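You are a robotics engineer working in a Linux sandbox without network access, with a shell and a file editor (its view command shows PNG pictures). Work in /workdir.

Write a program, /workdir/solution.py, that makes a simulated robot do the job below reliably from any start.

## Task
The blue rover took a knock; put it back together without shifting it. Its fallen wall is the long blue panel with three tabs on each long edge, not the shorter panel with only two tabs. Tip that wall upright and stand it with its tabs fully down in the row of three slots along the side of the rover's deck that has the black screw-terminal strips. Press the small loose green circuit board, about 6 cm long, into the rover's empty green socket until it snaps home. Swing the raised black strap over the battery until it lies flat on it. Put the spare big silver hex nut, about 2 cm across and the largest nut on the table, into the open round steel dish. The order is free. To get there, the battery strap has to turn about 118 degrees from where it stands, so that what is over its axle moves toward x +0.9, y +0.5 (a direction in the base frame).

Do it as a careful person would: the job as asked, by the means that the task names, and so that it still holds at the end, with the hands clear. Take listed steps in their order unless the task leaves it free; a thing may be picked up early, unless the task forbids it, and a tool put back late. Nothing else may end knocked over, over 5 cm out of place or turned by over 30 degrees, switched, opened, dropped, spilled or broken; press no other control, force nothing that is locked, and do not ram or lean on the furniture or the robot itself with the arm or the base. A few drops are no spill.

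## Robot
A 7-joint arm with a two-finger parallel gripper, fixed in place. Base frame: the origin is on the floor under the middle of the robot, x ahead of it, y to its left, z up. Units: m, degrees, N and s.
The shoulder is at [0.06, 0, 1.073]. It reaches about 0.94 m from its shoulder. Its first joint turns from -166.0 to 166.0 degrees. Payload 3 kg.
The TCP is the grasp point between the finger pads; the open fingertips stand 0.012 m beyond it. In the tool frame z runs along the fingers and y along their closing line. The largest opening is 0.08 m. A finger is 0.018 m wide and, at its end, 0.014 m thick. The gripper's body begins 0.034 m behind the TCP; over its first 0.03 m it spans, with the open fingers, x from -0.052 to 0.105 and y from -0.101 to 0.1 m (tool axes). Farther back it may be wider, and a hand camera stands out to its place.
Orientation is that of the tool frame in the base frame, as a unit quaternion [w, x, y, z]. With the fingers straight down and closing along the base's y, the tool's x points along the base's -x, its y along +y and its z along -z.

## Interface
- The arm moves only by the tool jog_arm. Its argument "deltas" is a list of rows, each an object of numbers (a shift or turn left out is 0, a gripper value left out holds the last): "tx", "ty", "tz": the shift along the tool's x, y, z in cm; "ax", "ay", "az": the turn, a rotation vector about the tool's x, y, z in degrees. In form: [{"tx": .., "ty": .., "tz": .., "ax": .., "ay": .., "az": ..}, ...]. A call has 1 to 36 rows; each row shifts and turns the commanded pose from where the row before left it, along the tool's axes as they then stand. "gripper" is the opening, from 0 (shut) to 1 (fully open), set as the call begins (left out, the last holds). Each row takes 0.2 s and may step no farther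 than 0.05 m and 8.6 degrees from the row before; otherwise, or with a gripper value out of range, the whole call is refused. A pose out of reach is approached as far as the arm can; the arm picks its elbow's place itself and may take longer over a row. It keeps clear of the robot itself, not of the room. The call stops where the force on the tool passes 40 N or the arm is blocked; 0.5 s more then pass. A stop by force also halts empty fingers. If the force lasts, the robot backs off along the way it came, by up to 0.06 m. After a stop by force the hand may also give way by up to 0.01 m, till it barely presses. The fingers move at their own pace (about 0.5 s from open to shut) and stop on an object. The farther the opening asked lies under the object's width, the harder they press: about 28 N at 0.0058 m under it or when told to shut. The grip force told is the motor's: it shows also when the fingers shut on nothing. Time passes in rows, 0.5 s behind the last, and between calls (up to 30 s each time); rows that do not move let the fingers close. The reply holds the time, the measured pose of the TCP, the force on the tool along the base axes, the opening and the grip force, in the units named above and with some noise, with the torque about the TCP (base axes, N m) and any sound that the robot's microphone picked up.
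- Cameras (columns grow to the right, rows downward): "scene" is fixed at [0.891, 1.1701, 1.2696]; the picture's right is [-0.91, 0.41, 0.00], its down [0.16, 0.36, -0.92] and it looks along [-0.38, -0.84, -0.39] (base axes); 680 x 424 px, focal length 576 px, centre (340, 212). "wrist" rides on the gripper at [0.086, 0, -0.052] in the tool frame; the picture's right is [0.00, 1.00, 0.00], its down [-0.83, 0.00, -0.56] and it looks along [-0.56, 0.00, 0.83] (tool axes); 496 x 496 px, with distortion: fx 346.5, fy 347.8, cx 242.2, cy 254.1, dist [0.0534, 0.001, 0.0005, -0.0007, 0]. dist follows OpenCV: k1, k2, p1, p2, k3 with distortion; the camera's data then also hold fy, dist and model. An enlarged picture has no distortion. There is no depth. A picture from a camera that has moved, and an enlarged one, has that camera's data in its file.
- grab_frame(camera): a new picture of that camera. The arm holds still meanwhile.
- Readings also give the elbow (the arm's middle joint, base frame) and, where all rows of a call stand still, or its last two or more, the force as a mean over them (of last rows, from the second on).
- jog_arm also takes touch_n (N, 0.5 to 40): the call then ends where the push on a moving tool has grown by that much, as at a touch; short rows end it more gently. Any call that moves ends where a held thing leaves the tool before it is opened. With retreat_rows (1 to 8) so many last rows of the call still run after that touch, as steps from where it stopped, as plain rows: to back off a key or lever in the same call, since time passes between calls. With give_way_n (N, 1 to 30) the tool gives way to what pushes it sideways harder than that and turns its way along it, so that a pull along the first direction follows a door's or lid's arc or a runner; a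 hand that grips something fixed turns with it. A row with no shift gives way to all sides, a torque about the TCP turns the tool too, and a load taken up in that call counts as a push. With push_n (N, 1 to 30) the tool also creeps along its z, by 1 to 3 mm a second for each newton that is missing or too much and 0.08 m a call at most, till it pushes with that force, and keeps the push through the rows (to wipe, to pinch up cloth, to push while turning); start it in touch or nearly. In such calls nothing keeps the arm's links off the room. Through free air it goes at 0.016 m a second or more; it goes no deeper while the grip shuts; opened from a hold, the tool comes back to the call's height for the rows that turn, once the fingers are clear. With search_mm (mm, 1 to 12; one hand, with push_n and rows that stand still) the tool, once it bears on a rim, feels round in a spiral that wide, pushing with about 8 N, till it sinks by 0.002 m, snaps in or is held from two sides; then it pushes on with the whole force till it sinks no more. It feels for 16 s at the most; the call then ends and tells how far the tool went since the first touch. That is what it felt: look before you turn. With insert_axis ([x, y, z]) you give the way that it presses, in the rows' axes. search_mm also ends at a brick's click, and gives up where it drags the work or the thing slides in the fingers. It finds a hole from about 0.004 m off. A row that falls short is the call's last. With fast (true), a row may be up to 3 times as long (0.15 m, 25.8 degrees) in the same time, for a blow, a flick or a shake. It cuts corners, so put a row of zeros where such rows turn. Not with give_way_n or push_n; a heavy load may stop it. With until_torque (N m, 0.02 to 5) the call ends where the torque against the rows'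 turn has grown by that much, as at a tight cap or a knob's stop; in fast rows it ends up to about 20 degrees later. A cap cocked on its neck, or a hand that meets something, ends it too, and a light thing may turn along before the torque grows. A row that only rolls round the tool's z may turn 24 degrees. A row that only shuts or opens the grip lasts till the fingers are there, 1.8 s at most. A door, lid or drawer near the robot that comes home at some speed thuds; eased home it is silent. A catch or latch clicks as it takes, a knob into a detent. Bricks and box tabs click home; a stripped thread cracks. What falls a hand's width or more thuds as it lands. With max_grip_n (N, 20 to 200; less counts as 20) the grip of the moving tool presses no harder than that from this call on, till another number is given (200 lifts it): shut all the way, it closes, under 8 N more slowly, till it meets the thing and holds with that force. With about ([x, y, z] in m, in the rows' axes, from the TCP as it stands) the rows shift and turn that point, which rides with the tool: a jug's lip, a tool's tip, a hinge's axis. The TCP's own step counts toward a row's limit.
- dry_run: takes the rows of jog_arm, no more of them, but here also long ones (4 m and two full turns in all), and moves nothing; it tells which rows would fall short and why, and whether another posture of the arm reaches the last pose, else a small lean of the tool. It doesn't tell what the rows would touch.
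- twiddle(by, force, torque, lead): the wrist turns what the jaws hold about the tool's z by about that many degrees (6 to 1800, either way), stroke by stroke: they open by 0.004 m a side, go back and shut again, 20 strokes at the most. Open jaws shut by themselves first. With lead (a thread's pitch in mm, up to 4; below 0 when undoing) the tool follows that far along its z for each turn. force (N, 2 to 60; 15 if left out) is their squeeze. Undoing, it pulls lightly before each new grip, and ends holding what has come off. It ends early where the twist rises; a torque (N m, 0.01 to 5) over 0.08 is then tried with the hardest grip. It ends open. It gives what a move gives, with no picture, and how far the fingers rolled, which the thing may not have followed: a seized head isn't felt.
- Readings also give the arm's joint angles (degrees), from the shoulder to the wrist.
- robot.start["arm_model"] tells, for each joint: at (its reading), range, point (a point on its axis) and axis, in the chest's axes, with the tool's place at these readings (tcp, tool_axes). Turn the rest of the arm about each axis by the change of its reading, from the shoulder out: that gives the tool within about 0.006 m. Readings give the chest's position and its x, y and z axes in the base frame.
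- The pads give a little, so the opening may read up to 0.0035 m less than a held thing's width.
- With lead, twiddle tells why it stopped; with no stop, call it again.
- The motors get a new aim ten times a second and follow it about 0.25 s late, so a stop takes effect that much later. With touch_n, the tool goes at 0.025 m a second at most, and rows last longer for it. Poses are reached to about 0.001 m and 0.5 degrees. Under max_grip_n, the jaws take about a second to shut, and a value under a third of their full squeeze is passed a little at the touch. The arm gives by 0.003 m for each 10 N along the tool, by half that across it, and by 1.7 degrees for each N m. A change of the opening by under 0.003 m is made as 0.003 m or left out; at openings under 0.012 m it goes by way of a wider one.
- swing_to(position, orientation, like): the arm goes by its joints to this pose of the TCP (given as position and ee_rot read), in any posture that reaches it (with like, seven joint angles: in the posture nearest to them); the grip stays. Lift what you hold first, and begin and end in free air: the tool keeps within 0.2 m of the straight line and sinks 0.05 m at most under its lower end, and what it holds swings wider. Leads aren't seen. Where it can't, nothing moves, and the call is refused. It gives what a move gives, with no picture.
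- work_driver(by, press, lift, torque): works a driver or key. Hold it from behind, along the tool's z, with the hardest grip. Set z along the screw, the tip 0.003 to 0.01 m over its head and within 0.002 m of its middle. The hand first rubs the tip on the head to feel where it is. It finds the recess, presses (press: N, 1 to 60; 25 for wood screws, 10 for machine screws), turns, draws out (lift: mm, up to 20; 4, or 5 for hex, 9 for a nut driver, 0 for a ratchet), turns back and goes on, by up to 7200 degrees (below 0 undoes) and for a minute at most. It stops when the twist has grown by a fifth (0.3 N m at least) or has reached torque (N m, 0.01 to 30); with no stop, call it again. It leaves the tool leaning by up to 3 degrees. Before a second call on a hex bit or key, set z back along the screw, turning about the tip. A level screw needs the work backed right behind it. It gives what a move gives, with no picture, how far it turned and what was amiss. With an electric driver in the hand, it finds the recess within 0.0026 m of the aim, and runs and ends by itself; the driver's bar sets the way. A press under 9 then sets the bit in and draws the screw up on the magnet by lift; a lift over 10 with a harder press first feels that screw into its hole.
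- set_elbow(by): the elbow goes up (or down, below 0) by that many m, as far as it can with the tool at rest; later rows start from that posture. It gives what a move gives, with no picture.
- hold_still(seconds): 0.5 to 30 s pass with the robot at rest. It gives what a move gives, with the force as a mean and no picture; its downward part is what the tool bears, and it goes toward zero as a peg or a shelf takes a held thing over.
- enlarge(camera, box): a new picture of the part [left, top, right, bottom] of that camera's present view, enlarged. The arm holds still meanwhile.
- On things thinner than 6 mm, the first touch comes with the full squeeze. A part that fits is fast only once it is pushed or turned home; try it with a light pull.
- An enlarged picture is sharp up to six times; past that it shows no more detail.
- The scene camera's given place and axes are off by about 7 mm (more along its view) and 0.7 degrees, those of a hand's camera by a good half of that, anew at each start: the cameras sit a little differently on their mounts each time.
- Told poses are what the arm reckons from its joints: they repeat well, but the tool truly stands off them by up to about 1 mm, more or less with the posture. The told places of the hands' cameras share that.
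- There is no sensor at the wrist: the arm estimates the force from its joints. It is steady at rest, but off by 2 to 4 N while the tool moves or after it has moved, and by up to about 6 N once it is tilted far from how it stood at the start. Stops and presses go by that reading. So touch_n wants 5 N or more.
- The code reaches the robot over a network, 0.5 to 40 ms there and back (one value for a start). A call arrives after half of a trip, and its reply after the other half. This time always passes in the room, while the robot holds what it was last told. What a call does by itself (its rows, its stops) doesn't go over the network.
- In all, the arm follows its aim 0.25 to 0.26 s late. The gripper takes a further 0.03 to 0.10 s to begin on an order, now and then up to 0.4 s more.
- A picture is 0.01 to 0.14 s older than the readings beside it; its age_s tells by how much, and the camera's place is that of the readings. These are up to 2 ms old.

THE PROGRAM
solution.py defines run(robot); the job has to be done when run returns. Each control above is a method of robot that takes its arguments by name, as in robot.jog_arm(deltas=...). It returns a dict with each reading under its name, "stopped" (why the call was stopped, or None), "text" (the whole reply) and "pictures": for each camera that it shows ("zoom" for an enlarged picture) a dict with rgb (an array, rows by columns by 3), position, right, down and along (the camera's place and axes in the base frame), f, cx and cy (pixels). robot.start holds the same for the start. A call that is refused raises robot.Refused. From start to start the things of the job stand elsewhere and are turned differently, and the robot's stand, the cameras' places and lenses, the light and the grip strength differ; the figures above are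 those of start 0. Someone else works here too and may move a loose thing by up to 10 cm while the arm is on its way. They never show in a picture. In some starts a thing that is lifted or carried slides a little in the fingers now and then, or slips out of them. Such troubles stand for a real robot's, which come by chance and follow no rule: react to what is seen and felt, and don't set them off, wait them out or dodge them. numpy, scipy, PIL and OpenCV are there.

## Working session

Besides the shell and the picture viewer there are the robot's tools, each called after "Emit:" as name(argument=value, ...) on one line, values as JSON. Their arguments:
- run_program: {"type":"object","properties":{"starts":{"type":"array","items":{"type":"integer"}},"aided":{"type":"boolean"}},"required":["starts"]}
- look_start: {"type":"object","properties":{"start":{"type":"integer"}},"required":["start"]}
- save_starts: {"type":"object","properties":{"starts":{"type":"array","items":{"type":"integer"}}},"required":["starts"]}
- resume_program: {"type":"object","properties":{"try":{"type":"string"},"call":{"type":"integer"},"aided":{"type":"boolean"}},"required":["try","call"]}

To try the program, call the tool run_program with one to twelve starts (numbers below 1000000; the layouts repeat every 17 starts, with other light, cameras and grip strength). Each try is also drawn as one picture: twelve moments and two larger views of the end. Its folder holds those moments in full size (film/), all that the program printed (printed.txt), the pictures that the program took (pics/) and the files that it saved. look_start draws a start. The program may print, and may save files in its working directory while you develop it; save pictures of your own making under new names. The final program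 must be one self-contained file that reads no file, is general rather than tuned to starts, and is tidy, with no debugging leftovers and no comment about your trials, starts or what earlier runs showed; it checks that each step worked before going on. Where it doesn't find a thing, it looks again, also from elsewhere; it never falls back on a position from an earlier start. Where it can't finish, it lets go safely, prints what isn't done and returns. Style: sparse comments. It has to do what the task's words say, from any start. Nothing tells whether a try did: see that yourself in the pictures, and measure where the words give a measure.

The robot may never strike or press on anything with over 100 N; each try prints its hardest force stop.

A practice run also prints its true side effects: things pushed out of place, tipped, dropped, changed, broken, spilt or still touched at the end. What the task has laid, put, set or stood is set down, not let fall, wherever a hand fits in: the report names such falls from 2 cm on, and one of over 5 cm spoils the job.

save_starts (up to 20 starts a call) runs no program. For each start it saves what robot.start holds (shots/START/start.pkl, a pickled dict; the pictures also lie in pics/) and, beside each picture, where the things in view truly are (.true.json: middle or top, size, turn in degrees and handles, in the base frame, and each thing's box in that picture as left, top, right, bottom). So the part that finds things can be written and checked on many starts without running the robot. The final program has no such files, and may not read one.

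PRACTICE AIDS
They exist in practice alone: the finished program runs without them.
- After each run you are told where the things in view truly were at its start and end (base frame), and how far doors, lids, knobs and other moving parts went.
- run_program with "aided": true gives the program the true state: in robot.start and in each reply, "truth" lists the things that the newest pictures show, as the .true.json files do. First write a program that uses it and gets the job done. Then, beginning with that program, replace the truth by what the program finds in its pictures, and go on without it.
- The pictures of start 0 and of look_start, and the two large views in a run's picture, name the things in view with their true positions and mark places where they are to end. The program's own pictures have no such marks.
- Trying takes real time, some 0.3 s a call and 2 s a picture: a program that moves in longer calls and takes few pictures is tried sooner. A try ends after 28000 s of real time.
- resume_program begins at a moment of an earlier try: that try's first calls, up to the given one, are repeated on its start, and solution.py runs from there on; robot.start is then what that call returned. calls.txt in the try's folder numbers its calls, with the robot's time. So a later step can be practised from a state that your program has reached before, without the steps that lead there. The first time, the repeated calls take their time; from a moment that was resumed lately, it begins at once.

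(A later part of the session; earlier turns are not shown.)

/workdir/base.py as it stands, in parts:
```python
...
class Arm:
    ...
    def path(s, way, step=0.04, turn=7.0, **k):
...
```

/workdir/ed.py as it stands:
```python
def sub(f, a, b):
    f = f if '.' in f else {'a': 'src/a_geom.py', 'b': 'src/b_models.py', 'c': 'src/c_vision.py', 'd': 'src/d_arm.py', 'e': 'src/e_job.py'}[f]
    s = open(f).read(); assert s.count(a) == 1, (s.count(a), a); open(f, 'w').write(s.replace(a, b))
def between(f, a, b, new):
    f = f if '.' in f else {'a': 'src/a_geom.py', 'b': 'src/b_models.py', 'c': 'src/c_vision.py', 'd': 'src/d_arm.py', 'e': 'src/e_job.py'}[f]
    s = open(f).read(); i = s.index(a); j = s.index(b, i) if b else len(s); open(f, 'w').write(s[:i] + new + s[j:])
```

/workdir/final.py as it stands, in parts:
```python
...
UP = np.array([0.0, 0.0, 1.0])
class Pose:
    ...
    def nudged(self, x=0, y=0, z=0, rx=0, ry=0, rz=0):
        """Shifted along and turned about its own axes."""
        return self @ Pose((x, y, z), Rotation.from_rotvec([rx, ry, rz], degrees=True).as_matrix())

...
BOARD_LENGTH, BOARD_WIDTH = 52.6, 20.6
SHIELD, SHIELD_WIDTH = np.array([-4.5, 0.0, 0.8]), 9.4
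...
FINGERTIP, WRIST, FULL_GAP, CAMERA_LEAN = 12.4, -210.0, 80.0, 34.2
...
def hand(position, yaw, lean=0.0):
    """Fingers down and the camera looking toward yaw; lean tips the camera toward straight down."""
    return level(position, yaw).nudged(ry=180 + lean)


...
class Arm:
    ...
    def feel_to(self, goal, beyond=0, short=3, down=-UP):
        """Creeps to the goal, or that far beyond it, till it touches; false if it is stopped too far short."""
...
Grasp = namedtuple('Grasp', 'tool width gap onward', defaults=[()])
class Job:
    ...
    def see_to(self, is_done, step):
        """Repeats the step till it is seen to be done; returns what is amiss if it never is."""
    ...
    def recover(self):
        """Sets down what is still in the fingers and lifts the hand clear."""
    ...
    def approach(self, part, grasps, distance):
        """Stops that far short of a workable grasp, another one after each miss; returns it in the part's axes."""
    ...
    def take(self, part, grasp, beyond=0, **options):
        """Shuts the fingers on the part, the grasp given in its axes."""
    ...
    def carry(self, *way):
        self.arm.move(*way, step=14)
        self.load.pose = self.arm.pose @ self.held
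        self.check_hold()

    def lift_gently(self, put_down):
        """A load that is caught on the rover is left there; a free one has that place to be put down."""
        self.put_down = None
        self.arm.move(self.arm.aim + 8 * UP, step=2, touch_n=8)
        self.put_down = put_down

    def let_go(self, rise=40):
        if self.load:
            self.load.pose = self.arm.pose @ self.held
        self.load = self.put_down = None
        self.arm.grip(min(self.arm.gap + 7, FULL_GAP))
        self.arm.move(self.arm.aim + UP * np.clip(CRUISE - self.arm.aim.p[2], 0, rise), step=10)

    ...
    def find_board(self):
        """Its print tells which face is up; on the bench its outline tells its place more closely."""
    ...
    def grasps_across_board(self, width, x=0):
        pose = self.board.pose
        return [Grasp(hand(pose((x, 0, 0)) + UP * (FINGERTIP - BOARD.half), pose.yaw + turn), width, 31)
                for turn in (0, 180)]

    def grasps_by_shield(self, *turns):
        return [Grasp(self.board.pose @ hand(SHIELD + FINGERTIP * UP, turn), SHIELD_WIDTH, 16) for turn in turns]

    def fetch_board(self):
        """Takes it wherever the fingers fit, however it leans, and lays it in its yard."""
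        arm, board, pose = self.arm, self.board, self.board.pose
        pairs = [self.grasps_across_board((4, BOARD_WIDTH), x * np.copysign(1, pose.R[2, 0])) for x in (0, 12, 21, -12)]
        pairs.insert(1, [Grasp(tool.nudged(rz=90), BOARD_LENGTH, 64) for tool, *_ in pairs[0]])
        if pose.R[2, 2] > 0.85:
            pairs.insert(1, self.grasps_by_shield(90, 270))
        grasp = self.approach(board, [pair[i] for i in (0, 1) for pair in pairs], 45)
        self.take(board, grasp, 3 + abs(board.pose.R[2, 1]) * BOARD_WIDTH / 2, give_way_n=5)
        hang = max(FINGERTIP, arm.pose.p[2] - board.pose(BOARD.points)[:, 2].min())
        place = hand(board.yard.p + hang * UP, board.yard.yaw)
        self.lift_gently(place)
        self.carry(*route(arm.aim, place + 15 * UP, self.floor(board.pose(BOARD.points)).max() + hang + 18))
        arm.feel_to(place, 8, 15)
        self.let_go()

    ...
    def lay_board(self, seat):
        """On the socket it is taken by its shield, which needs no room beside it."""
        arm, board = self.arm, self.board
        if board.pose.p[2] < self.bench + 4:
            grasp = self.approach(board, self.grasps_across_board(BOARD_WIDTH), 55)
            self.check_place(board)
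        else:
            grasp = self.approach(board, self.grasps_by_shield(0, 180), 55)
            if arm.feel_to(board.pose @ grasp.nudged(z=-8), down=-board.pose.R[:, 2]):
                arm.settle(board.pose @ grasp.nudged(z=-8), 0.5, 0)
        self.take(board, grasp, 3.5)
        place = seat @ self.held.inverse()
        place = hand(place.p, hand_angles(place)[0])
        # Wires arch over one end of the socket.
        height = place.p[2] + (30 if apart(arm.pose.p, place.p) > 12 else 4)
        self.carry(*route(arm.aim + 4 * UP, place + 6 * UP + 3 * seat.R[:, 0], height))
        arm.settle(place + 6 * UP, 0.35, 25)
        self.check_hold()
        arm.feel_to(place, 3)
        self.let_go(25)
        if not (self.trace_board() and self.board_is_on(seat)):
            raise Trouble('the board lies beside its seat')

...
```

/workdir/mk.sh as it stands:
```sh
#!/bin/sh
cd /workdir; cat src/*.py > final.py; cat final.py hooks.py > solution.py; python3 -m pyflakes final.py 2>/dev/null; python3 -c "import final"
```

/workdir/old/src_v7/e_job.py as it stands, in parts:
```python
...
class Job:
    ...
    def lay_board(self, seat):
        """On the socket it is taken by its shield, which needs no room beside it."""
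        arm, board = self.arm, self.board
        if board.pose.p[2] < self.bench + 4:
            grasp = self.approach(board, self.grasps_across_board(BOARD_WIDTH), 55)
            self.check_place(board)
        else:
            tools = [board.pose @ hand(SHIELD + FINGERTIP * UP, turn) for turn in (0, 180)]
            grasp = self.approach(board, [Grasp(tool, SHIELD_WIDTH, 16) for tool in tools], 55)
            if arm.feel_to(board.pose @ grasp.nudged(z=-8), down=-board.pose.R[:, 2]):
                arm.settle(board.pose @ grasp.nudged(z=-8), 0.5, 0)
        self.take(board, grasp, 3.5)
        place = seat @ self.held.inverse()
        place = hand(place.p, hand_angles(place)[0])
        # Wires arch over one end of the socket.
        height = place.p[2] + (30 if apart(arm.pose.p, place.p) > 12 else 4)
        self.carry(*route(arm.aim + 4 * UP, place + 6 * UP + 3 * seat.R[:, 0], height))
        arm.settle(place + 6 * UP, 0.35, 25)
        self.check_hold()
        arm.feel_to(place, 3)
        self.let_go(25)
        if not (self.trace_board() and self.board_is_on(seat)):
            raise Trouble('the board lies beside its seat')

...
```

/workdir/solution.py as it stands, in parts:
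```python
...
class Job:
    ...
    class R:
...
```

Emit:
run_program(starts=[1,2,3,4,5,6,7,8], aided=true)

```text
start 1: the program ran to its end; ended at 783 s after 737 calls; force stops 0; side effects: none; picture: runs/049_start1/film.png
truly, at the start (base frame, m): slotted wall panel middle [0.269, 0.518, 0.746], turned -60.0 degrees; far deck slots top [0.508, 0.282, 0.812], turned 120.0 degrees; rover chassis middle [0.574, 0.429, 0.805], turned 120.0 degrees; battery strap middle [0.61, 0.269, 0.88], turned to 120.0 degrees (shut -3.0, open 170.0); nut middle [0.403, 0.615, 0.744], turned 135.0 degrees; steel parts dish middle [0.332, 0.709, 0.752], turned 137.0 degrees; motor nut middle [0.573, 0.241, 0.827], turned 120.0 degrees; motor nut middle [0.595, 0.254, 0.827], turned 120.0 degrees; motor nut middle [0.587, 0.214, 0.827], turned 120.0 degrees; rover battery middle [0.636, 0.307, 0.839], turned 120.0 degrees; motor nut middle [0.611, 0.226, 0.827], turned 120.0 degrees
truly, at the end (base frame, m): slotted wall panel middle [0.269, 0.518, 0.746], turned -60.0 degrees; far deck slots top [0.509, 0.283, 0.812], turned 119.0 degrees; rover chassis middle [0.579, 0.429, 0.805], turned 119.0 degrees; battery strap middle [0.652, 0.291, 0.852], turned to -0.4 degrees (shut -3.0, open 170.0); nut middle [0.332, 0.709, 0.751], turned 142.0 degrees; steel parts dish middle [0.332, 0.709, 0.752], turned 137.0 degrees; controller module middle [0.583, 0.459, 0.84], turned 102.0 degrees; caster nut middle [0.605, 0.424, 0.827], turned 119.0 degrees; test button middle [0.58, 0.404, 0.835], slid to -0.0 (shut 0.0, open 0.001); reverse switch middle [0.591, 0.389, 0.837], slid to 0.0 (shut 0.0, open 0.003); light switch middle [0.588, 0.388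, 0.837], slid to 0.0 (shut 0.0, open 0.003); caster nut middle [0.556, 0.397, 0.827], turned 119.0 degrees; rover battery middle [0.637, 0.305, 0.839], turned 119.0 degrees; timber stand middle [0.63, 0.32, 0.776], turned 120.0 degrees; mandrel card middle [0.713, 0.582, 0.742], turned 136.0 degrees; cutting bit card middle [0.735, 0.538, 0.743], turned 136.0 degrees
truly, parts that move: battery strap turns from -3 (shut) to 170 (open) degrees: 120 at the start, -0.4 to 120 on the way, -0.4 at the end; drive wheel turns from 0 (shut) to 360 (open) degrees: 0 at the start, 0 to 0 on the way, 0 at the end; test button slides from 0 (shut) to 1 (open) mm: -0 at the start, -0 to -0 on the way, -0 at the end; brass wool slides from 0 (shut) to 11 (open) mm: -0 at the start, -0 to -0 on the way, -0 at the end; work lamp switch slides from 0 (shut) to 8 (open) mm: 8 at the start, 8 to 8 on the way, 8 at the end; glue gun switch slides from 0 (shut) to 8 (open) mm: 0 at the start, 0 to 0 on the way, 0 at the end; glue gun trigger slides from 0 (shut) to 8 (open) mm: -0 at the start, -0 to -0 on the way, -0 at the end; reverse switch slides from 0 (shut) to 3 (open) mm: 0 at the start, 0 to 0 on the way, 0 at the end
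T: the nut has left its place [ 78. 341. -27.]
lay [ 79 259 -84] yaw-75 tilt0 m0 T: forced drop of board at 124 [145. 116.  65.]
fetch [167 135   2] yaw-123 tilt8 m0 T: in the way at the board [169. 134.  25.]
fetch [165 135   2] yaw-122 tilt8 m1 lay [ 77 280 -84] yaw-90 tilt0 m0 T: forced drop of board at 92 [159.  86.  66.]
fetch [153  99   1] yaw-122 tilt57 m0 T: in the way at the board [153.  99.  54.]
fetch [152 107  16] yaw-121 tilt36 m1 T: in the way at the board [152. 106.  40.]
fetch [151 107  17] yaw-118 tilt36 m2 T: in the way at the board [146.  98.  44.]
fetch [152 107  17] yaw-116 tilt36 m3 T: in the way at the board [144.  90.  51.]
fetch [154 107  16] yaw-116 tilt35 m4 T: in the way at the board [159. 116.  36.]
fetch [157 107  16] yaw-115 tilt34 m5 T: in the way at the board [157. 107.  44.]
fetch [158 116  15] yaw-109 tilt34 m6 T: in the way at the board [159. 115.  35.]
fetch [155 114  13] yaw-109 tilt33 m7 T: in the way at the board [152. 105.  44.]
fetch [155 115  14] yaw-108 tilt31 m8 T: in the way at the board [155. 115.  39.]
fetch [156 114  13] yaw-109 tilt32 m9 T: in the way at the board [159. 124.  31.]
something is in the way at the board

start 2: the program ran to its end; ended at 673 s after 635 calls; force stops 0; side effects: none; picture: runs/049_start2/film.png
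truly, at the start (base frame, m): slotted wall panel middle [0.198, 0.518, 0.746], turned -60.0 degrees; rover chassis middle [0.504, 0.429, 0.805], turned 120.0 degrees; battery strap middle [0.54, 0.269, 0.88], turned to 120.0 degrees (shut -3.0, open 170.0); nut middle [0.332, 0.615, 0.744], turned 135.0 degrees; steel parts dish middle [0.283, 0.72, 0.752], turned -36.0 degrees; motor nut middle [0.517, 0.214, 0.827], turned 120.0 degrees; motor nut middle [0.503, 0.241, 0.827], turned 120.0 degrees; motor nut middle [0.54, 0.226, 0.827], turned 120.0 degrees; motor nut middle [0.524, 0.254, 0.827], turned 120.0 degrees; drive wheel middle [0.484, 0.212, 0.778], turned to 0.0 degrees (shut 0.0, open 360.0); balance board middle [0.59, 0.032, 0.744], turned 135.0 degrees; balance wire middle [0.622, 0.156, 0.798]; balance wire middle [0.625, 0.157, 0.799]; balance wire middle [0.627, 0.158, 0.798]; balance wire middle [0.63, 0.16, 0.798]; balance board lead middle [0.624, 0.003, 0.746]
truly, at the end (base frame, m): slotted wall panel middle [0.198, 0.518, 0.746], turned -60.0 degrees; rover chassis middle [0.5, 0.428, 0.805], turned 121.0 degrees; battery strap middle [0.58, 0.293, 0.852], turned to -0.4 degrees (shut -3.0, open 170.0); nut middle [0.283, 0.72, 0.751], turned 135.0 degrees; steel parts dish middle [0.283, 0.72, 0.752], turned -36.0 degrees; controller module middle [0.504, 0.458, 0.84], turned 104.0 degrees; caster nut middle [0.527, 0.424, 0.827], turned 121.0 degrees; test button middle [0.503, 0.403, 0.835], slid to -0.0 (shut 0.0, open 0.001); reverse switch middle [0.515, 0.389, 0.837], slid to 0.0 (shut 0.0, open 0.003); caster nut middle [0.48, 0.395, 0.827], turned 121.0 degrees; rover battery middle [0.564, 0.307, 0.839], turned 121.0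 degrees; timber stand middle [0.559, 0.322, 0.776], turned 120.0 degrees; motor nut middle [0.525, 0.253, 0.827], turned 121.0 degrees; motor nut middle [0.504, 0.24, 0.827], turned 121.0 degrees; mandrel card middle [0.642, 0.582, 0.742], turned 136.0 degrees; cutting bit card middle [0.664, 0.538, 0.743], turned 136.0 degrees
truly, parts that move: battery strap turns from -3 (shut) to 170 (open) degrees: 120 at the start, -0.4 to 120 on the way, -0.4 at the end; drive wheel turns from 0 (shut) to 360 (open) degrees: 0 at the start, 0 to 0 on the way, 0 at the end; test button slides from 0 (shut) to 1 (open) mm: -0 at the start, -0 to -0 on the way, -0 at the end; brass wool slides from 0 (shut) to 11 (open) mm: -0 at the start, -0 to -0 on the way, -0 at the end; work lamp switch slides from 0 (shut) to 8 (open) mm: 8 at the start, 8 to 8 on the way, 8 at the end; reverse switch slides from 0 (shut) to 3 (open) mm: 0 at the start, 0 to 0 on the way, 0 at the end; light switch slides from 0 (shut) to 3 (open) mm: 0 at the start, 0 to 0 on the way, 0 at the end; drive wheel turns from 0 (shut) to 360 (open) degrees: 0 at the start, 0 to 0 on the way, 0 at the end
lay [ 76 257 -84] yaw-75 tilt0 m0 T: forced drop of board at 73 [168.  66.  66.]
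fetch [148 112  16] yaw-110 tilt34 m0 T: in the way at the board [149. 112.  43.]
fetch [149 118  14] yaw-106 tilt31 m1 T: in the way at the board [148. 133.  31.]
fetch [149 118  14] yaw-106 tilt30 m2 T: in the way at the board [149. 118.  38.]
fetch [149 117  14] yaw-106 tilt31 m3 T: in the way at the board [146. 108.  43.]
fetch [149 118  14] yaw-106 tilt31 m4 T: in the way at the board [144.  99.  43.]
fetch [149 118  14] yaw-106 tilt31 m5 T: in the way at the board [152. 128.  32.]
fetch [148 118  14] yaw-106 tilt31 m6 T: in the way at the board [149. 118.  35.]
fetch [148 118  14] yaw-106 tilt32 m7 T: in the way at the board [145. 107.  43.]
fetch [149 118  13] yaw-107 tilt31 m8 T: in the way at the board [149. 118.  38.]
fetch [149 118  14] yaw-107 tilt33 m9 T: in the way at the board [152. 128.  31.]
fetch [147 118  14] yaw-106 tilt32 m10 T: in the way at the board [142.  99.  43.]
fetch [147 118  14] yaw-107 tilt31 m11 T: in the way at the board [150. 129.  31.]
fetch [146 119  14] yaw-107 tilt31 m12 T: in the way at the board [146. 119.  35.]
something is in the way at the board

start 3: the program ran to its end; ended at 1172 s after 1792 calls; force stops 0; side effects: module tipped; picture: runs/049_start3/film.png
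truly, at the start (base frame, m): slotted wall panel middle [0.269, 0.447, 0.746], turned -60.0 degrees; far deck slots top [0.508, 0.211, 0.812], turned 120.0 degrees; rover chassis middle [0.574, 0.358, 0.805], turned 120.0 degrees; battery strap middle [0.61, 0.198, 0.88], turned to 120.0 degrees (shut -3.0, open 170.0); nut middle [0.403, 0.544, 0.744], turned 135.0 degrees; steel parts dish middle [0.359, 0.651, 0.752], turned -41.0 degrees; work lamp switch middle [0.113, 0.515, 0.774], slid to 0.008 (shut 0.0, open 0.008); alcohol pad tin middle [0.184, 0.651, 0.749], turned 135.0 degrees; work lamp cord middle [0.077, 0.63, 0.754]; work lamp plug middle [-0.002, 0.641, 0.782], turned 135.0 degrees; brass wool middle [0.17, 0.735, 0.76], slid to -0.0 (shut 0.0, open 0.011); brass wool pot middle [0.17, 0.735, 0.752], turned 135.0 degrees; nail brush middle [0.297, 0.735, 0.757], turned -155.0 degrees; soldering station plug middle [-0.076, 0.716, 0.782], turned 135.0 degrees; controller module middle [0.446, 0.474, 0.742], turned 135.0 degrees; wire offcut middle [0.379, 0.716, 0.741], turned -116.0 degrees
truly, at the end (base frame, m): slotted wall panel middle [0.269, 0.447, 0.746], turned -60.0 degrees; rover chassis middle [0.574, 0.358, 0.805], turned 120.0 degrees; battery strap middle [0.651, 0.222, 0.852], turned to -0.4 degrees (shut -3.0, open 170.0); nut middle [0.36, 0.651, 0.751], turned 135.0 degrees; steel parts dish middle [0.359, 0.651, 0.752], turned -41.0 degrees; battery power lead middle [0.737, 0.089, 0.799]; battery return lead middle [0.746, 0.095, 0.796]; start button middle [0.774, -0.057, 0.788], slid to -0.0 (shut 0.0, open 0.002); charger mode switch middle [0.804, -0.087, 0.789], slid to 0.0 (shut 0.0, open 0.01); balance wire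 middle [0.701, 0.089, 0.798]; main switch middle [0.916, 0.081, 0.774], slid to 0.0 (shut 0.0, open 0.01); balance wire middle [0.698, 0.088, 0.798]; balance wire middle [0.696, 0.086, 0.799]; balance wire middle [0.693, 0.085, 0.798]; charge current dial middle [0.834, -0.115, 0.793], turned to 0.0 degrees (shut 0.0, open 180.0); cell button middle [0.893, -0.005, 0.759], slid to -0.0 (shut 0.0, open 0.002)
truly, parts that move: battery strap turns from -3 (shut) to 170 (open) degrees: 120 at the start, -0.4 to 120 on the way, -0.4 at the end; work lamp switch slides from 0 (shut) to 8 (open) mm: 8 at the start, 8 to 8 on the way, 8 at the end; brass wool slides from 0 (shut) to 11 (open) mm: -0 at the start, -0 to -0 on the way, -0 at the end; drive wheel turns from 0 (shut) to 360 (open) degrees: 0 at the start, 0 to 0 on the way, 0 at the end; drive wheel turns from 0 (shut) to 360 (open) degrees: 0 at the start, 0 to 0 on the way, 0 at the end; drive wheel turns from 0 (shut) to 360 (open) degrees: 0 at the start, 0 to 0 on the way, 0 at the end; test button slides from 0 (shut) to 1 (open) mm: -0 at the start, -0 to -0 on the way, -0 at the end; reverse switch slides from 0 (shut) to 3 (open) mm: 0 at the start, 0 to 0 on the way, 0 at the end
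lay [ 81 259 -84] yaw-75 tilt0 m0 T: forced drop of board at 117 [147. 110.  66.]
 board untraced; true (array([173.1, 133.5,   2.6]), 82, 179)
drag [ 131 -178  -84] yaw90 tilt180 m0 T: there is no way to the board [117. 138. 209.]
 board untraced; true None
T: the board was not found [ 187. -318.  208.]
 board untraced; true None
T: the board was not found [ 188. -319.  208.]
 board untraced; true None
T: the board was not found [ 188. -319.  209.]
 board untraced; true None
T: the board was not found [ 188. -319.  209.]
 board untraced; true None
T: the board was not found [ 188. -319.  209.]
 board untraced; true None
T: the board was not found [ 188. -318.  210.]
 board untraced; true None
T: the board was not found [ 188. -318.  209.]
 board untraced; true None
T: the board was not found [ 188. -319.  208.]
 board untraced; true None
T: the board was not found [ 188. -319.  210.]
 board untraced; true None
T: the board was not found [ 187. -319.  208.]
 board untraced; true None
T: the board was not found [ 187. -319.  209.]
 board untraced; true None
T: the board was not found [ 188. -319.  209.]
the board was not found

start 4: the program ran to its end; ended at 1214 s after 1652 calls; force stops 0; side effects: module tipped; picture: runs/049_start4/film.png
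truly, at the start (base frame, m): slotted wall panel middle [0.269, 0.447, 0.746], turned -60.0 degrees; rover chassis middle [0.574, 0.358, 0.805], turned 120.0 degrees; battery strap middle [0.61, 0.198, 0.88], turned to 120.0 degrees (shut -3.0, open 170.0); nut middle [0.403, 0.544, 0.744], turned 135.0 degrees; steel parts dish middle [0.324, 0.622, 0.752], turned 137.0 degrees; motor nut middle [0.587, 0.143, 0.827], turned 120.0 degrees; motor nut middle [0.611, 0.155, 0.827], turned 120.0 degrees; motor nut middle [0.573, 0.17, 0.827], turned 120.0 degrees; motor nut middle [0.595, 0.183, 0.827], turned 120.0 degrees; drive wheel middle [0.555, 0.142, 0.778], turned to 0.0 degrees (shut 0.0, open 360.0); balance wire middle [0.693, 0.085, 0.798]; balance wire middle [0.696, 0.086, 0.799]; balance wire middle [0.698, 0.088, 0.798]; balance wire middle [0.701, 0.089, 0.798]; rover battery middle [0.636, 0.236, 0.839], turned 120.0 degrees; balance board middle [0.661, -0.039, 0.744], turned 135.0 degrees
truly, at the end (base frame, m): slotted wall panel middle [0.269, 0.447, 0.746], turned -60.0 degrees; rover chassis middle [0.575, 0.359, 0.805], turned 120.0 degrees; battery strap middle [0.651, 0.223, 0.852], turned to -0.4 degrees (shut -3.0, open 170.0); nut middle [0.325, 0.622, 0.751], turned 135.0 degrees; steel parts dish middle [0.324, 0.622, 0.752], turned 137.0 degrees; battery power lead middle [0.737, 0.089, 0.799]; battery return lead middle [0.745, 0.096, 0.796]; start button middle [0.774, -0.057, 0.788], slid to -0.0 (shut 0.0, open 0.002); balance wire middle [0.701, 0.089, 0.798]; balance wire middle [0.698, 0.088, 0.798]; balance wire middle [0.696, 0.086, 0.799]; charger mode switch middle [0.804, -0.087, 0.789], slid to 0.0 (shut 0.0,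 open 0.01); balance wire middle [0.693, 0.086, 0.798]; main switch middle [0.916, 0.081, 0.774], slid to 0.0 (shut 0.0, open 0.01); charge current dial middle [0.834, -0.115, 0.793], turned to 0.0 degrees (shut 0.0, open 180.0); cell button middle [0.893, -0.005, 0.759], slid to -0.0 (shut 0.0, open 0.002)
truly, parts that move: battery strap turns from -3 (shut) to 170 (open) degrees: 120 at the start, -0.6 to 120 on the way, -0.4 at the end; drive wheel turns from 0 (shut) to 360 (open) degrees: 0 at the start, 0 to 0 on the way, 0 at the end; test button slides from 0 (shut) to 1 (open) mm: -0 at the start, -0 to -0 on the way, -0 at the end; brass wool slides from 0 (shut) to 11 (open) mm: -0 at the start, -0 to -0 on the way, -0 at the end; work lamp switch slides from 0 (shut) to 8 (open) mm: 8 at the start, 8 to 8 on the way, 8 at the end; glue gun switch slides from 0 (shut) to 8 (open) mm: 0 at the start, 0 to 0 on the way, 0 at the end; glue gun trigger slides from 0 (shut) to 8 (open) mm: -0 at the start, -0 to -0 on the way, -0 at the end; reverse switch slides from 0 (shut) to 3 (open) mm: 0 at the start, 0 to 0 on the way, 0 at the end
lay [ 76 257 -84] yaw-75 tilt0 m0 T: forced drop of board at 60 [173.  52.  65.]
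fetch [145  53  28] yaw-107 tilt15 m0 T: in the way at the board [146.  53.  44.]
fetch [140  49  31] yaw-112 tilt16 m1 T: in the way at the board [138.  58.  48.]
fetch [141  38  28] yaw-106 tilt15 m2 T: in the way at the board [141.  38.  49.]
fetch [144  38  24] yaw-104 tilt12 m3 T: the board is not in the fingers [142.  27.  40.]
 board untraced; true (array([149.7,  40.3,  19.6]), 101, 82)
T: the board was not found [ 188. -312.  224.]
 board untraced; true (array([149.7,  40.3,  19.6]), 101, 82)
T: the board was not found [ 188. -314.  224.]
 board untraced; true (array([149.7,  40.3,  19.6]), 101, 82)
T: the board was not found [ 188. -312.  224.]
 board untraced; true (array([149.7,  40.3,  19.6]), 101, 82)
T: the board was not found [ 188. -314.  224.]
 board untraced; true (array([149.7,  40.3,  19.6]), 101, 82)
T: the board was not found [ 188. -313.  223.]
 board untraced; true (array([149.7,  40.3,  19.6]), 101, 82)
T: the board was not found [ 188. -313.  223.]
 board untraced; true (array([149.7,  40.3,  19.6]), 101, 82)
T: the board was not found [ 188. -314.  223.]
 board untraced; true (array([149.7,  40.3,  19.6]), 101, 82)
T: the board was not found [ 188. -314.  224.]
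 board untraced; true (array([149.7,  40.3,  19.6]), 101, 82)
T: the board was not found [ 187. -313.  224.]
the board was not found

start 5: the program ran to its end; ended at 668 s after 589 calls; force stops 0; side effects: none; picture: runs/049_start5/film.png
truly, at the start (base frame, m): slotted wall panel middle [0.234, 0.482, 0.746], turned -60.0 degrees; rover chassis middle [0.539, 0.393, 0.805], turned 120.0 degrees; battery strap middle [0.575, 0.234, 0.88], turned to 120.0 degrees (shut -3.0, open 170.0); nut middle [0.368, 0.58, 0.744], turned 135.0 degrees; steel parts dish middle [0.32, 0.685, 0.752], turned 142.0 degrees; motor nut middle [0.552, 0.179, 0.827], turned 120.0 degrees; motor nut middle [0.538, 0.205, 0.827], turned 120.0 degrees; motor nut middle [0.575, 0.19, 0.827], turned 120.0 degrees; motor nut middle [0.559, 0.219, 0.827], turned 120.0 degrees; drive wheel middle [0.52, 0.177, 0.778], turned to 0.0 degrees (shut 0.0, open 360.0); balance wire middle [0.657, 0.121, 0.798]; balance wire middle [0.66, 0.121, 0.799]; balance board middle [0.626, -0.004, 0.744], turned 135.0 degrees; balance wire middle [0.663, 0.123, 0.798]; balance wire middle [0.665, 0.124, 0.798]; balance board lead middle [0.66, -0.032, 0.746]
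truly, at the end (base frame, m): slotted wall panel middle [0.234, 0.482, 0.746], turned -60.0 degrees; rover chassis middle [0.539, 0.393, 0.805], turned 121.0 degrees; battery strap middle [0.617, 0.257, 0.852], turned to -0.4 degrees (shut -3.0, open 170.0); nut middle [0.323, 0.686, 0.751], turned 139.0 degrees; steel parts dish middle [0.32, 0.685, 0.752], turned 142.0 degrees; controller module middle [0.55, 0.459, 0.828], turned 55.0 degrees; caster nut middle [0.566, 0.389, 0.827], turned 121.0 degrees; test button middle [0.541, 0.368, 0.835], slid to -0.0 (shut 0.0, open 0.001); reverse switch middle [0.552, 0.354, 0.837], slid to 0.0 (shut 0.0, open 0.003); caster nut middle [0.518, 0.361, 0.827], turned 121.0 degrees; light switch middle [0.55, 0.352, 0.837], slid to 0.0 (shut 0.0, open 0.003); timber stand middle [0.595, 0.286, 0.776], turned 120.0 degrees; rover battery middle [0.601, 0.271, 0.839], turned 121.0 degrees; mandrel card middle [0.678, 0.547, 0.742], turned 136.0 degrees; cutting bit card middle [0.7, 0.503, 0.743], turned 136.0 degrees; zip bag middle [0.741, 0.455, 0.742], its own corners [[0.786, 0.471, 0.74], [0.754, 0.501, 0.74], [0.697, 0.438, 0.74], [0.728, 0.409, 0.74]], 100% lying open
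truly, parts that move: battery strap turns from -3 (shut) to 170 (open) degrees: 120 at the start, -0.4 to 120 on the way, -0.4 at the end; drive wheel turns from 0 (shut) to 360 (open) degrees: 0 at the start, 0 to 0 on the way, 0 at the end; test button slides from 0 (shut) to 1 (open) mm: -0 at the start, -0 to -0 on the way, -0 at the end; work lamp switch slides from 0 (shut) to 8 (open) mm: 8 at the start, 8 to 8 on the way, 8 at the end; brass wool slides from 0 (shut) to 11 (open) mm: -0 at the start, -0 to -0 on the way, -0 at the end; glue gun trigger slides from 0 (shut) to 8 (open) mm: -0 at the start, -0 to -0 on the way, -0 at the end; reverse switch slides from 0 (shut) to 3 (open) mm: 0 at the start, 0 to 0 on the way, 0 at the end; light switch slides from 0 (shut) to 3 (open) mm: 0 at the start, 0 to 0 on the way, 0 at the end
T: the nut has left its place [ 74. 341. -26.]
lay [ 75 258 -84] yaw-75 tilt0 m0 T: forced drop of board at 137 [137. 128.  65.]
drag [136 203 -84] yaw127 tilt0 m0 lay [ 93 280 -84] yaw118 tilt0 m0 T: forced drop of board at 102 [159.  95.  65.]
fetch [165 110  18] yaw-56 tilt40 m0 T: in the way at the board [166. 111.  40.]
fetch [166 111  17] yaw-57 tilt39 m1 T: in the way at the board [166. 111.  57.]
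fetch [166 111  18] yaw-58 tilt40 m2 T: in the way at the board [171. 103.  41.]
fetch [166 111  18] yaw-59 tilt39 m3 T: in the way at the board [175.  96.  47.]
fetch [167 111  18] yaw-60 tilt39 m4 T: in the way at the board [162. 120.  32.]
fetch [167 111  17] yaw-60 tilt40 m5 T: in the way at the board [166. 110.  40.]
fetch [167 111  18] yaw-61 tilt39 m6 T: in the way at the board [167. 111.  57.]
fetch [168 111  17] yaw-61 tilt40 m7 T: in the way at the board [172. 104.  41.]
fetch [168 111  18] yaw-61 tilt40 m8 T: the board is not in the fingers [175.  97.  44.]
fetch [174 144   1] yaw-157 tilt6 m9 T: in the way at the board [164. 140.  17.]
fetch [174 144   0] yaw-156 tilt7 m10 T: in the way at the board [157. 138.  18.]
something is in the way at the board

start 6: the program ran to its end; ended at 729 s after 659 calls; force stops 0; side effects: none; picture: runs/049_start6/film.png
truly, at the start (base frame, m): slotted wall panel middle [0.269, 0.447, 0.746], turned -60.0 degrees; far deck slots top [0.508, 0.211, 0.812], turned 120.0 degrees; rover chassis middle [0.574, 0.358, 0.805], turned 120.0 degrees; battery strap middle [0.61, 0.198, 0.88], turned to 120.0 degrees (shut -3.0, open 170.0); nut middle [0.403, 0.544, 0.744], turned 135.0 degrees; steel parts dish middle [0.34, 0.633, 0.752], turned 50.0 degrees; rover battery middle [0.636, 0.236, 0.839], turned 120.0 degrees; motor nut middle [0.573, 0.17, 0.827], turned 120.0 degrees; motor nut middle [0.595, 0.183, 0.827], turned 120.0 degrees; motor nut middle [0.587, 0.143, 0.827], turned 120.0 degrees; motor nut middle [0.611, 0.155, 0.827], turned 120.0 degrees; timber stand middle [0.63, 0.251, 0.776], turned 120.0 degrees; drive wheel middle [0.555, 0.142, 0.778], turned to 0.0 degrees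 (shut 0.0, open 360.0); motor nut middle [0.708, 0.245, 0.827], turned 120.0 degrees; motor nut middle [0.732, 0.258, 0.827], turned 120.0 degrees; motor nut middle [0.724, 0.218, 0.827], turned 120.0 degrees
truly, at the end (base frame, m): slotted wall panel middle [0.269, 0.447, 0.746], turned -60.0 degrees; rover chassis middle [0.574, 0.358, 0.805], turned 120.0 degrees; battery strap middle [0.651, 0.222, 0.852], turned to -0.4 degrees (shut -3.0, open 170.0); nut middle [0.339, 0.633, 0.751], turned 126.0 degrees; steel parts dish middle [0.339, 0.634, 0.752], turned 50.0 degrees; controller module middle [0.578, 0.389, 0.84], turned 103.0 degrees; caster nut middle [0.601, 0.354, 0.827], turned 120.0 degrees; test button middle [0.576, 0.333, 0.835], slid to -0.0 (shut 0.0, open 0.001); reverse switch middle [0.587, 0.319, 0.837], slid to 0.0 (shut 0.0, open 0.003); caster nut middle [0.553, 0.326, 0.827], turned 120.0 degrees; rover battery middle [0.636, 0.236, 0.839], turned 120.0 degrees; timber stand middle [0.63, 0.251, 0.776], turned 120.0 degrees; motor nut middle [0.595, 0.183, 0.827], turned 120.0 degrees; motor nut middle [0.574, 0.17, 0.827], turned 120.0 degrees; mandrel card middle [0.713, 0.511, 0.742], turned 136.0 degrees; cutting bit card middle [0.735, 0.468, 0.743], turned 136.0 degrees
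truly, parts that move: battery strap turns from -3 (shut) to 170 (open) degrees: 120 at the start, -0.4 to 120 on the way, -0.4 at the end; drive wheel turns from 0 (shut) to 360 (open) degrees: 0 at the start, 0 to 0 on the way, 0 at the end; test button slides from 0 (shut) to 1 (open) mm: -0 at the start, -0 to -0 on the way, -0 at the end; brass wool slides from 0 (shut) to 11 (open) mm: -0 at the start, -0 to -0 on the way, -0 at the end; work lamp switch slides from 0 (shut) to 8 (open) mm: 8 at the start, 8 to 8 on the way, 8 at the end; glue gun switch slides from 0 (shut) to 8 (open) mm: 0 at the start, 0 to 0 on the way, 0 at the end; glue gun trigger slides from 0 (shut) to 8 (open) mm: -0 at the start, -0 to -0 on the way, -0 at the end; reverse switch slides from 0 (shut) to 3 (open) mm: 0 at the start, 0 to 0 on the way, 0 at the end
T: the nut has left its place [ 79. 341. -25.]
lay [ 81 258 -84] yaw-75 tilt0 m0 T: forced drop of board at 91 [160.  83.  63.]
fetch [150 108  16] yaw-115 tilt37 m0 T: in the way at the board [150. 108.  43.]
fetch [150 109  17] yaw-114 tilt35 m1 T: in the way at the board [150. 109.  39.]
fetch [150 109  16] yaw-113 tilt35 m2 T: in the way at the board [147. 100.  43.]
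fetch [150 114  16] yaw-108 tilt31 m3 T: in the way at the board [146. 103.  43.]
fetch [151 118  14] yaw-106 tilt31 m4 T: in the way at the board [146. 100.  43.]
fetch [151 118  13] yaw-107 tilt32 m5 T: in the way at the board [154. 128.  31.]
fetch [150 118  14] yaw-106 tilt30 m6 T: in the way at the board [150. 118.  35.]
fetch [151 118  14] yaw-107 tilt32 m7 T: in the way at the board [149. 133.  30.]
fetch [151 118  14] yaw-107 tilt30 m8 T: in the way at the board [150. 119.  38.]
fetch [151 118  13] yaw-107 tilt31 m9 T: in the way at the board [148. 108.  43.]
fetch [151 118  13] yaw-108 tilt31 m10 T: in the way at the board [145. 100.  43.]
fetch [151 118  14] yaw-107 tilt31 m11 T: in the way at the board [154. 128.  31.]
fetch [150 118  14] yaw-107 tilt29 m12 T: in the way at the board [150. 119.  35.]
something is in the way at the board

start 7: the program ran to its end; ended at 1118 s after 1778 calls; force stops 0; side effects: module tipped; picture: runs/049_start7/film.png
truly, at the start (base frame, m): slotted wall panel middle [0.198, 0.447, 0.746], turned -60.0 degrees; far deck slots top [0.438, 0.211, 0.812], turned 120.0 degrees; rover chassis middle [0.504, 0.358, 0.805], turned 120.0 degrees; battery strap middle [0.54, 0.198, 0.88], turned to 120.0 degrees (shut -3.0, open 170.0); nut middle [0.332, 0.544, 0.744], turned 135.0 degrees; steel parts dish middle [0.238, 0.606, 0.752], turned -43.0 degrees; motor nut middle [0.503, 0.17, 0.827], turned 120.0 degrees; motor nut middle [0.517, 0.143, 0.827], turned 120.0 degrees; motor nut middle [0.524, 0.183, 0.827], turned 120.0 degrees; motor nut middle [0.54, 0.155, 0.827], turned 120.0 degrees; rover battery middle [0.565, 0.236, 0.839], turned 120.0 degrees; drive wheel middle [0.484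, 0.142, 0.778], turned to 0.0 degrees (shut 0.0, open 360.0); caster nut middle [0.482, 0.326, 0.827], turned 120.0 degrees; balance wire middle [0.622, 0.085, 0.798]; motor nut middle [0.637, 0.245, 0.827], turned 120.0 degrees; balance wire middle [0.625, 0.086, 0.799]
truly, at the end (base frame, m): slotted wall panel middle [0.198, 0.447, 0.746], turned -60.0 degrees; rover chassis middle [0.504, 0.358, 0.805], turned 120.0 degrees; battery strap middle [0.58, 0.222, 0.852], turned to -0.4 degrees (shut -3.0, open 170.0); nut middle [0.238, 0.604, 0.751], turned 135.0 degrees; steel parts dish middle [0.238, 0.606, 0.752], turned -43.0 degrees; main switch middle [0.845, 0.081, 0.774], slid to 0.0 (shut 0.0, open 0.01); battery return lead middle [0.675, 0.095, 0.796]; switch box middle [0.831, 0.095, 0.755], turned 135.0 degrees; battery power lead middle [0.666, 0.089, 0.799]; cell button middle [0.822, -0.005, 0.759], slid to -0.0 (shut 0.0, open 0.002); motor nut middle [0.677, 0.232, 0.827], turned 120.0 degrees; tape lock middle [0.832, 0.239, 0.782], slid to 0.0 (shut 0.0, open 0.006); yellow battery plug middle [0.757, 0.02, 0.747], turned -45.0 degrees; balance wire middle [0.63, 0.089, 0.798]; short screw middle [0.774, 0.149, 0.742], turned -40.0 degrees; short screw middle [0.766, 0.147, 0.742], turned 100.0 degrees
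truly, parts that move: battery strap turns from -3 (shut) to 170 (open) degrees: 120 at the start, -0.4 to 120 on the way, -0.4 at the end; drive wheel turns from 0 (shut) to 360 (open) degrees: 0 at the start, 0 to 0 on the way, 0 at the end; test button slides from 0 (shut) to 1 (open) mm: -0 at the start, -0 to -0 on the way, -0 at the end; work lamp switch slides from 0 (shut) to 8 (open) mm: 8 at the start, 8 to 8 on the way, 8 at the end; tape hook slides from 0 (shut) to 58 (open) mm: -0 at the start, -0 to -0 on the way, -0 at the end; brass wool slides from 0 (shut) to 11 (open) mm: -0 at the start, -0 to -0 on the way, -0 at the end; reverse switch slides from 0 (shut) to 3 (open) mm: 0 at the start, 0 to 0 on the way, 0 at the end; light switch slides from 0 (shut) to 3 (open) mm: 0 at the start, 0 to 0 on the way, 0 at the end
lay [ 78 260 -84] yaw-75 tilt0 m0 T: forced drop of board at 61 [172.  53.  65.]
 board untraced; true (array([146.9,  50.6,  22.8]), 100, 73)
T: the board was not found [ 264. -304.  210.]
 board untraced; true (array([146.9,  50.6,  22.8]), 100, 73)
T: the board was not found [ 264. -305.  210.]
 board untraced; true (array([146.9,  50.6,  22.8]), 100, 73)
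T: the board was not found [ 264. -305.  211.]
 board untraced; true (array([146.9,  50.6,  22.8]), 100, 73)
T: the board was not found [ 263. -305.  210.]
 board untraced; true (array([146.9,  50.6,  22.8]), 100, 73)
T: the board was not found [ 264. -305.  211.]
 board untraced; true (array([146.9,  50.6,  22.8]), 100, 73)
T: the board was not found [ 264. -306.  211.]
 board untraced; true (array([146.9,  50.6,  22.8]), 100, 73)
T: the board was not found [ 264. -305.  210.]
 board untraced; true (array([146.9,  50.6,  22.8]), 100, 73)
T: the board was not found [ 264. -305.  210.]
 board untraced; true (array([146.9,  50.6,  22.8]), 100, 73)
T: the board was not found [ 264. -305.  211.]
 board untraced; true (array([146.9,  50.6,  22.8]), 100, 73)
T: the board was not found [ 264. -304.  210.]
 board untraced; true (array([146.9,  50.6,  22.8]), 100, 73)
T: the board was not found [ 264. -305.  210.]
 board untraced; true (array([146.9,  50.6,  22.8]), 100, 73)
T: the board was not found [ 263. -305.  211.]
 board untraced; true (array([146.9,  50.6,  22.8]), 100, 73)
T: the board was not found [ 264. -304.  210.]
the board was not found

start 8: the program ran to its end; ended at 1070 s after 1793 calls; force stops 0; side effects: module tipped; picture: runs/049_start8/film.png
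truly, at the start (base frame, m): slotted wall panel middle [0.198, 0.447, 0.746], turned -60.0 degrees; far deck slots top [0.438, 0.211, 0.812], turned 120.0 degrees; rover chassis middle [0.504, 0.358, 0.805], turned 120.0 degrees; battery strap middle [0.54, 0.198, 0.88], turned to 120.0 degrees (shut -3.0, open 170.0); nut middle [0.332, 0.544, 0.744], turned 135.0 degrees; steel parts dish middle [0.279, 0.637, 0.752], turned -135.0 degrees; caster nut middle [0.482, 0.326, 0.827], turned 120.0 degrees; rover battery middle [0.565, 0.236, 0.839], turned 120.0 degrees; motor nut middle [0.524, 0.183, 0.827], turned 120.0 degrees; motor nut middle [0.503, 0.17, 0.827], turned 120.0 degrees; motor nut middle [0.54, 0.155, 0.827], turned 120.0 degrees; motor nut middle [0.517, 0.143, 0.827], turned 120.0 degrees; timber stand middle [0.559, 0.251, 0.776], turned 120.0 degrees; motor nut middle [0.637, 0.245, 0.827], turned 120.0 degrees; motor nut middle [0.661, 0.258, 0.827], turned 120.0 degrees; motor nut middle [0.653, 0.218, 0.827], turned 120.0 degrees
truly, at the end (base frame, m): slotted wall panel middle [0.198, 0.447, 0.746], turned -60.0 degrees; far deck slots top [0.438, 0.211, 0.812], turned 120.0 degrees; rover chassis middle [0.504, 0.358, 0.805], turned 120.0 degrees; battery strap middle [0.58, 0.222, 0.852], turned to -0.4 degrees (shut -3.0, open 170.0); nut middle [0.279, 0.638, 0.751], turned 135.0 degrees; steel parts dish middle [0.279, 0.637, 0.752], turned -135.0 degrees; battery return lead middle [0.675, 0.095, 0.796]; battery power lead middle [0.666, 0.089, 0.799]; main switch middle [0.845, 0.081, 0.774], slid to 0.0 (shut 0.0, open 0.01); start button middle [0.704, -0.057, 0.788], slid to -0.0 (shut 0.0, open 0.002); charger mode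 switch middle [0.733, -0.087, 0.789], slid to 0.0 (shut 0.0, open 0.01); balance wire middle [0.63, 0.089, 0.798]; balance wire middle [0.627, 0.088, 0.798]; cell button middle [0.822, -0.005, 0.759], slid to -0.0 (shut 0.0, open 0.002); balance wire middle [0.625, 0.086, 0.799]; balance wire middle [0.622, 0.085, 0.798]
truly, parts that move: battery strap turns from -3 (shut) to 170 (open) degrees: 120 at the start, -0.4 to 120 on the way, -0.4 at the end; test button slides from 0 (shut) to 1 (open) mm: -0 at the start, -0 to -0 on the way, -0 at the end; brass wool slides from 0 (shut) to 11 (open) mm: -0 at the start, -0 to -0 on the way, -0 at the end; drive wheel turns from 0 (shut) to 360 (open) degrees: 0 at the start, 0 to 0 on the way, 0 at the end; work lamp switch slides from 0 (shut) to 8 (open) mm: 8 at the start, 8 to 8 on the way, 8 at the end; reverse switch slides from 0 (shut) to 3 (open) mm: 0 at the start, 0 to 0 on the way, 0 at the end; light switch slides from 0 (shut) to 3 (open) mm: 0 at the start, 0 to 0 on the way, 0 at the end; glue gun trigger slides from 0 (shut) to 8 (open) mm: -0 at the start, -0 to -0 on the way, -0 at the end
lay [ 77 258 -84] yaw-75 tilt0 m0 T: forced drop of board at 62 [172.  53.  66.]
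 board untraced; true (array([145.9,  49.2,  22.1]), 104, 76)
T: the board was not found [ 210. -315.  213.]
 board untraced; true (array([145.9,  49.2,  22.1]), 104, 76)
T: the board was not found [ 210. -314.  214.]
 board untraced; true (array([145.9,  49.2,  22.1]), 104, 76)
T: the board was not found [ 210. -315.  215.]
 board untraced; true (array([145.9,  49.2,  22.1]), 104, 76)
T: the board was not found [ 210. -315.  215.]
 board untraced; true (array([145.9,  49.2,  22.1]), 104, 76)
T: the board was not found [ 209. -316.  214.]
 board untraced; true (array([145.9,  49.2,  22.1]), 104, 76)
T: the board was not found [ 211. -314.  214.]
 board untraced; true (array([145.9,  49.2,  22.1]), 104, 76)
T: the board was not found [ 210. -315.  214.]
 board untraced; true (array([145.9,  49.2,  22.1]), 104, 76)
T: the board was not found [ 211. -315.  215.]
 board untraced; true (array([145.9,  49.2,  22.1]), 104, 76)
T: the board was not found [ 210. -315.  215.]
 board untraced; true (array([145.9,  49.2,  22.1]), 104, 76)
T: the board was not found [ 210. -315.  215.]
 board untraced; true (array([145.9,  49.2,  22.1]), 104, 76)
T: the board was not found [ 211. -316.  214.]
 board untraced; true (array([145.9,  49.2,  22.1]), 104, 76)
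T: the board was not found [ 210. -315.  214.]
 board untraced; true (array([145.9,  49.2,  22.1]), 104, 76)
T: the board was not found [ 210. -316.  213.]
the board was not found
```

```bash
cd /workdir && python3 - <<'E'
import sys,glob,os,cv2,numpy as np
def pics(s): return sorted(glob.glob(f'runs/049_start{s}/pics/*_zoom.png'), key=lambda f:int(os.path.basename(f).split('_')[0]))
ims=[]
for f in pics(2)[-3:]:
    ims.append(cv2.resize(cv2.imread(f),(420,420),interpolation=cv2.INTER_AREA))
P=pics(8); 
import json
i=[k for k,f in enumerate(P) if int(os.path.basename(f).split('_')[0])>108][0]
for f in (P[i+1],P[i+10],P[i+19]):
    im=cv2.resize(cv2.imread(f),(420,420),interpolation=cv2.INTER_AREA); cv2.putText(im,os.path.basename(f),(3,14),0,0.5,(0,0,255),2); ims.append(im)
cv2.imwrite('v/m.png',np.vstack([np.hstack(ims[:3]),np.hstack(ims[3:])]))
E
```

```text
(no output)
```

View /workdir/v/m.png

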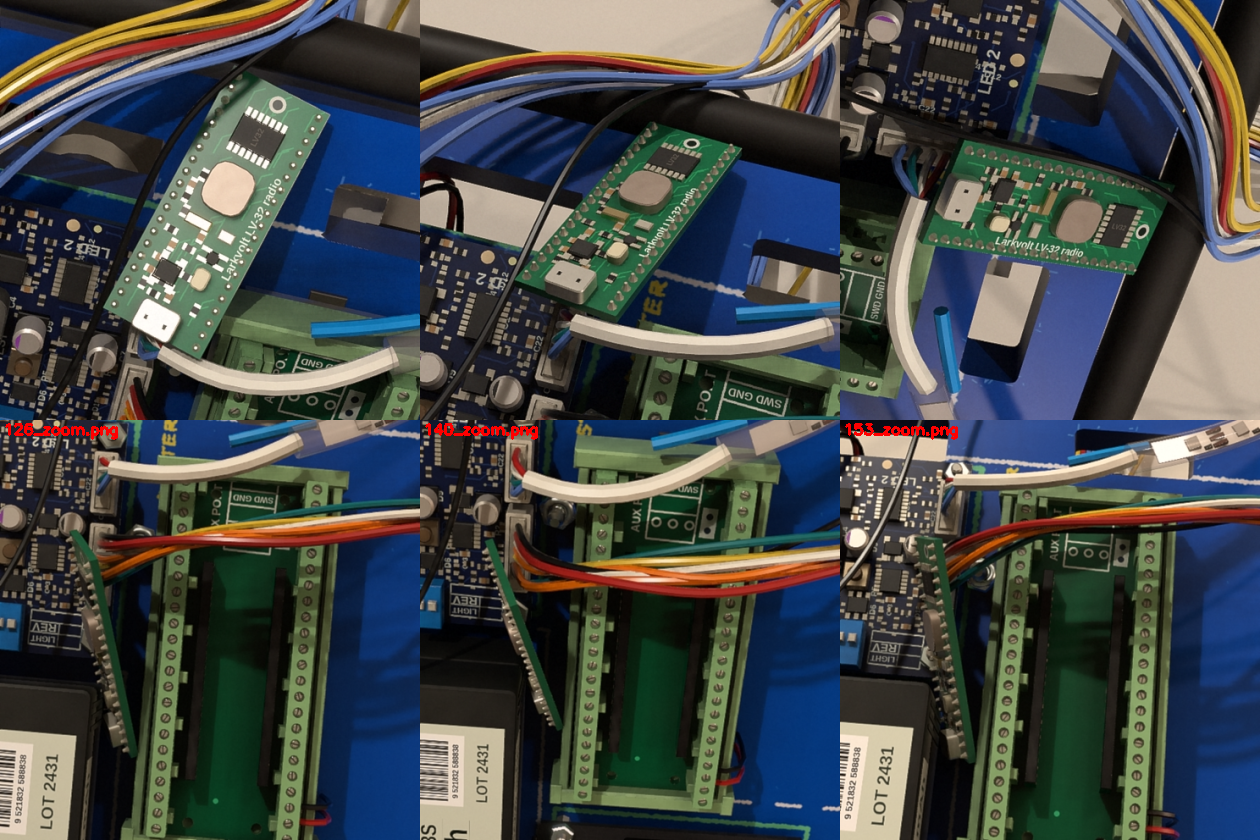

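```bash
cd /workdir && cp old/src_v7/e_job.py src/e_job.py && cp old/src_v7/b_models.py src/b_models.py && python3 - <<'E'
from ed import *
between('e', "    def fetch_board(self):", "        self.take(board, grasp, 3 + abs", '''    def grasps_by_shield(self, *turns):
        """The shield stands proud of the board, so these need no room beside it."""
        return [Grasp(self.board.pose @ hand(SHIELD + FINGERTIP * UP, turn), SHIELD_WIDTH, 16) for turn in turns]

    def fetch_board(self):
        """Takes it wherever the fingers fit, however it leans, and lays it in its yard."""
        arm, board = self.arm, self.board
        xs = np.array([0, 12, 21, -12]) * np.copysign(1, board.pose.R[2, 0])
        grasps = self.grasps_by_shield(90, 270) if board.pose.R[2, 2] > 0.85 else []
        grasp = self.approach(board, grasps + self.grasps_across_board((4, BOARD_WIDTH), xs), 45)
''')
sub('e', """            tools = [board.pose @ hand(SHIELD + FINGERTIP * UP, turn) for turn in (0, 180)]
            grasp = self.approach(board, [Grasp(tool, SHIELD_WIDTH, 16) for tool in tools], 55)
""", """            grasp = self.approach(board, self.grasps_by_shield(0, 180), 55)
""")
sub('e', '''        """On the socket it is taken by its shield, which needs no room beside it."""
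''', '''        """Takes it from the bench, or from where it lies askew on the socket, and lays it on its seat."""
''')
E
cat > h_sh.py <<'E'

def run(robot):
    global DROPS
    DROPS = {}
    job = Job(robot); arm, board = job.arm, job.board
    job.see_to(lambda: job.rover, job.find_rover)
    job.see_to(job.nut_is_in_dish, job.stow_nut)
    for i in range(4):
        try:
            job.find_board()
            job.take(board, job.approach(board, job.grasps_by_shield(90, 270), 45), 3, give_way_n=5)
            home, g = arm.pose, arm.gap
            job.lift_gently(home)
            top = home + 45 * UP
            job.carry(top, top.nudged(y=30, rz=40), top.nudged(y=-30), top + 60 * UP, top, home + 15 * UP)
            print(f'held {g:.1f}->{arm.gap:.1f}', end='; ')
            arm.feel_to(home, 8, 15); job.let_go()
        except Trouble:
            job.recover()
E
./mk.sh; cat h_drop.py h_sh.py >> solution.py; diff old/final_v7.py final.py
```

```text
1012a1013,1016
>     def grasps_by_shield(self, *turns):
>         """The shield stands proud of the board, so these need no room beside it."""
>         return [Grasp(self.board.pose @ hand(SHIELD + FINGERTIP * UP, turn), SHIELD_WIDTH, 16) for turn in turns]
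> 
1014c1018
<         """Takes it wherever the fingers fit beside it, however it leans, and lays it in its yard."""
---
>         """Takes it wherever the fingers fit, however it leans, and lays it in its yard."""
1017c1021,1022
<         grasp = self.approach(board, self.grasps_across_board((4, BOARD_WIDTH), xs), 45)
---
>         grasps = self.grasps_by_shield(90, 270) if board.pose.R[2, 2] > 0.85 else []
>         grasp = self.approach(board, grasps + self.grasps_across_board((4, BOARD_WIDTH), xs), 45)
1057c1062
<         """On the socket it is taken by its shield, which needs no room beside it."""
---
>         """Takes it from the bench, or from where it lies askew on the socket, and lays it on its seat."""
1063,1064c1068
<             tools = [board.pose @ hand(SHIELD + FINGERTIP * UP, turn) for turn in (0, 180)]
<             grasp = self.approach(board, [Grasp(tool, SHIELD_WIDTH, 16) for tool in tools], 55)
---
>             grasp = self.approach(board, self.grasps_by_shield(0, 180), 55)
```

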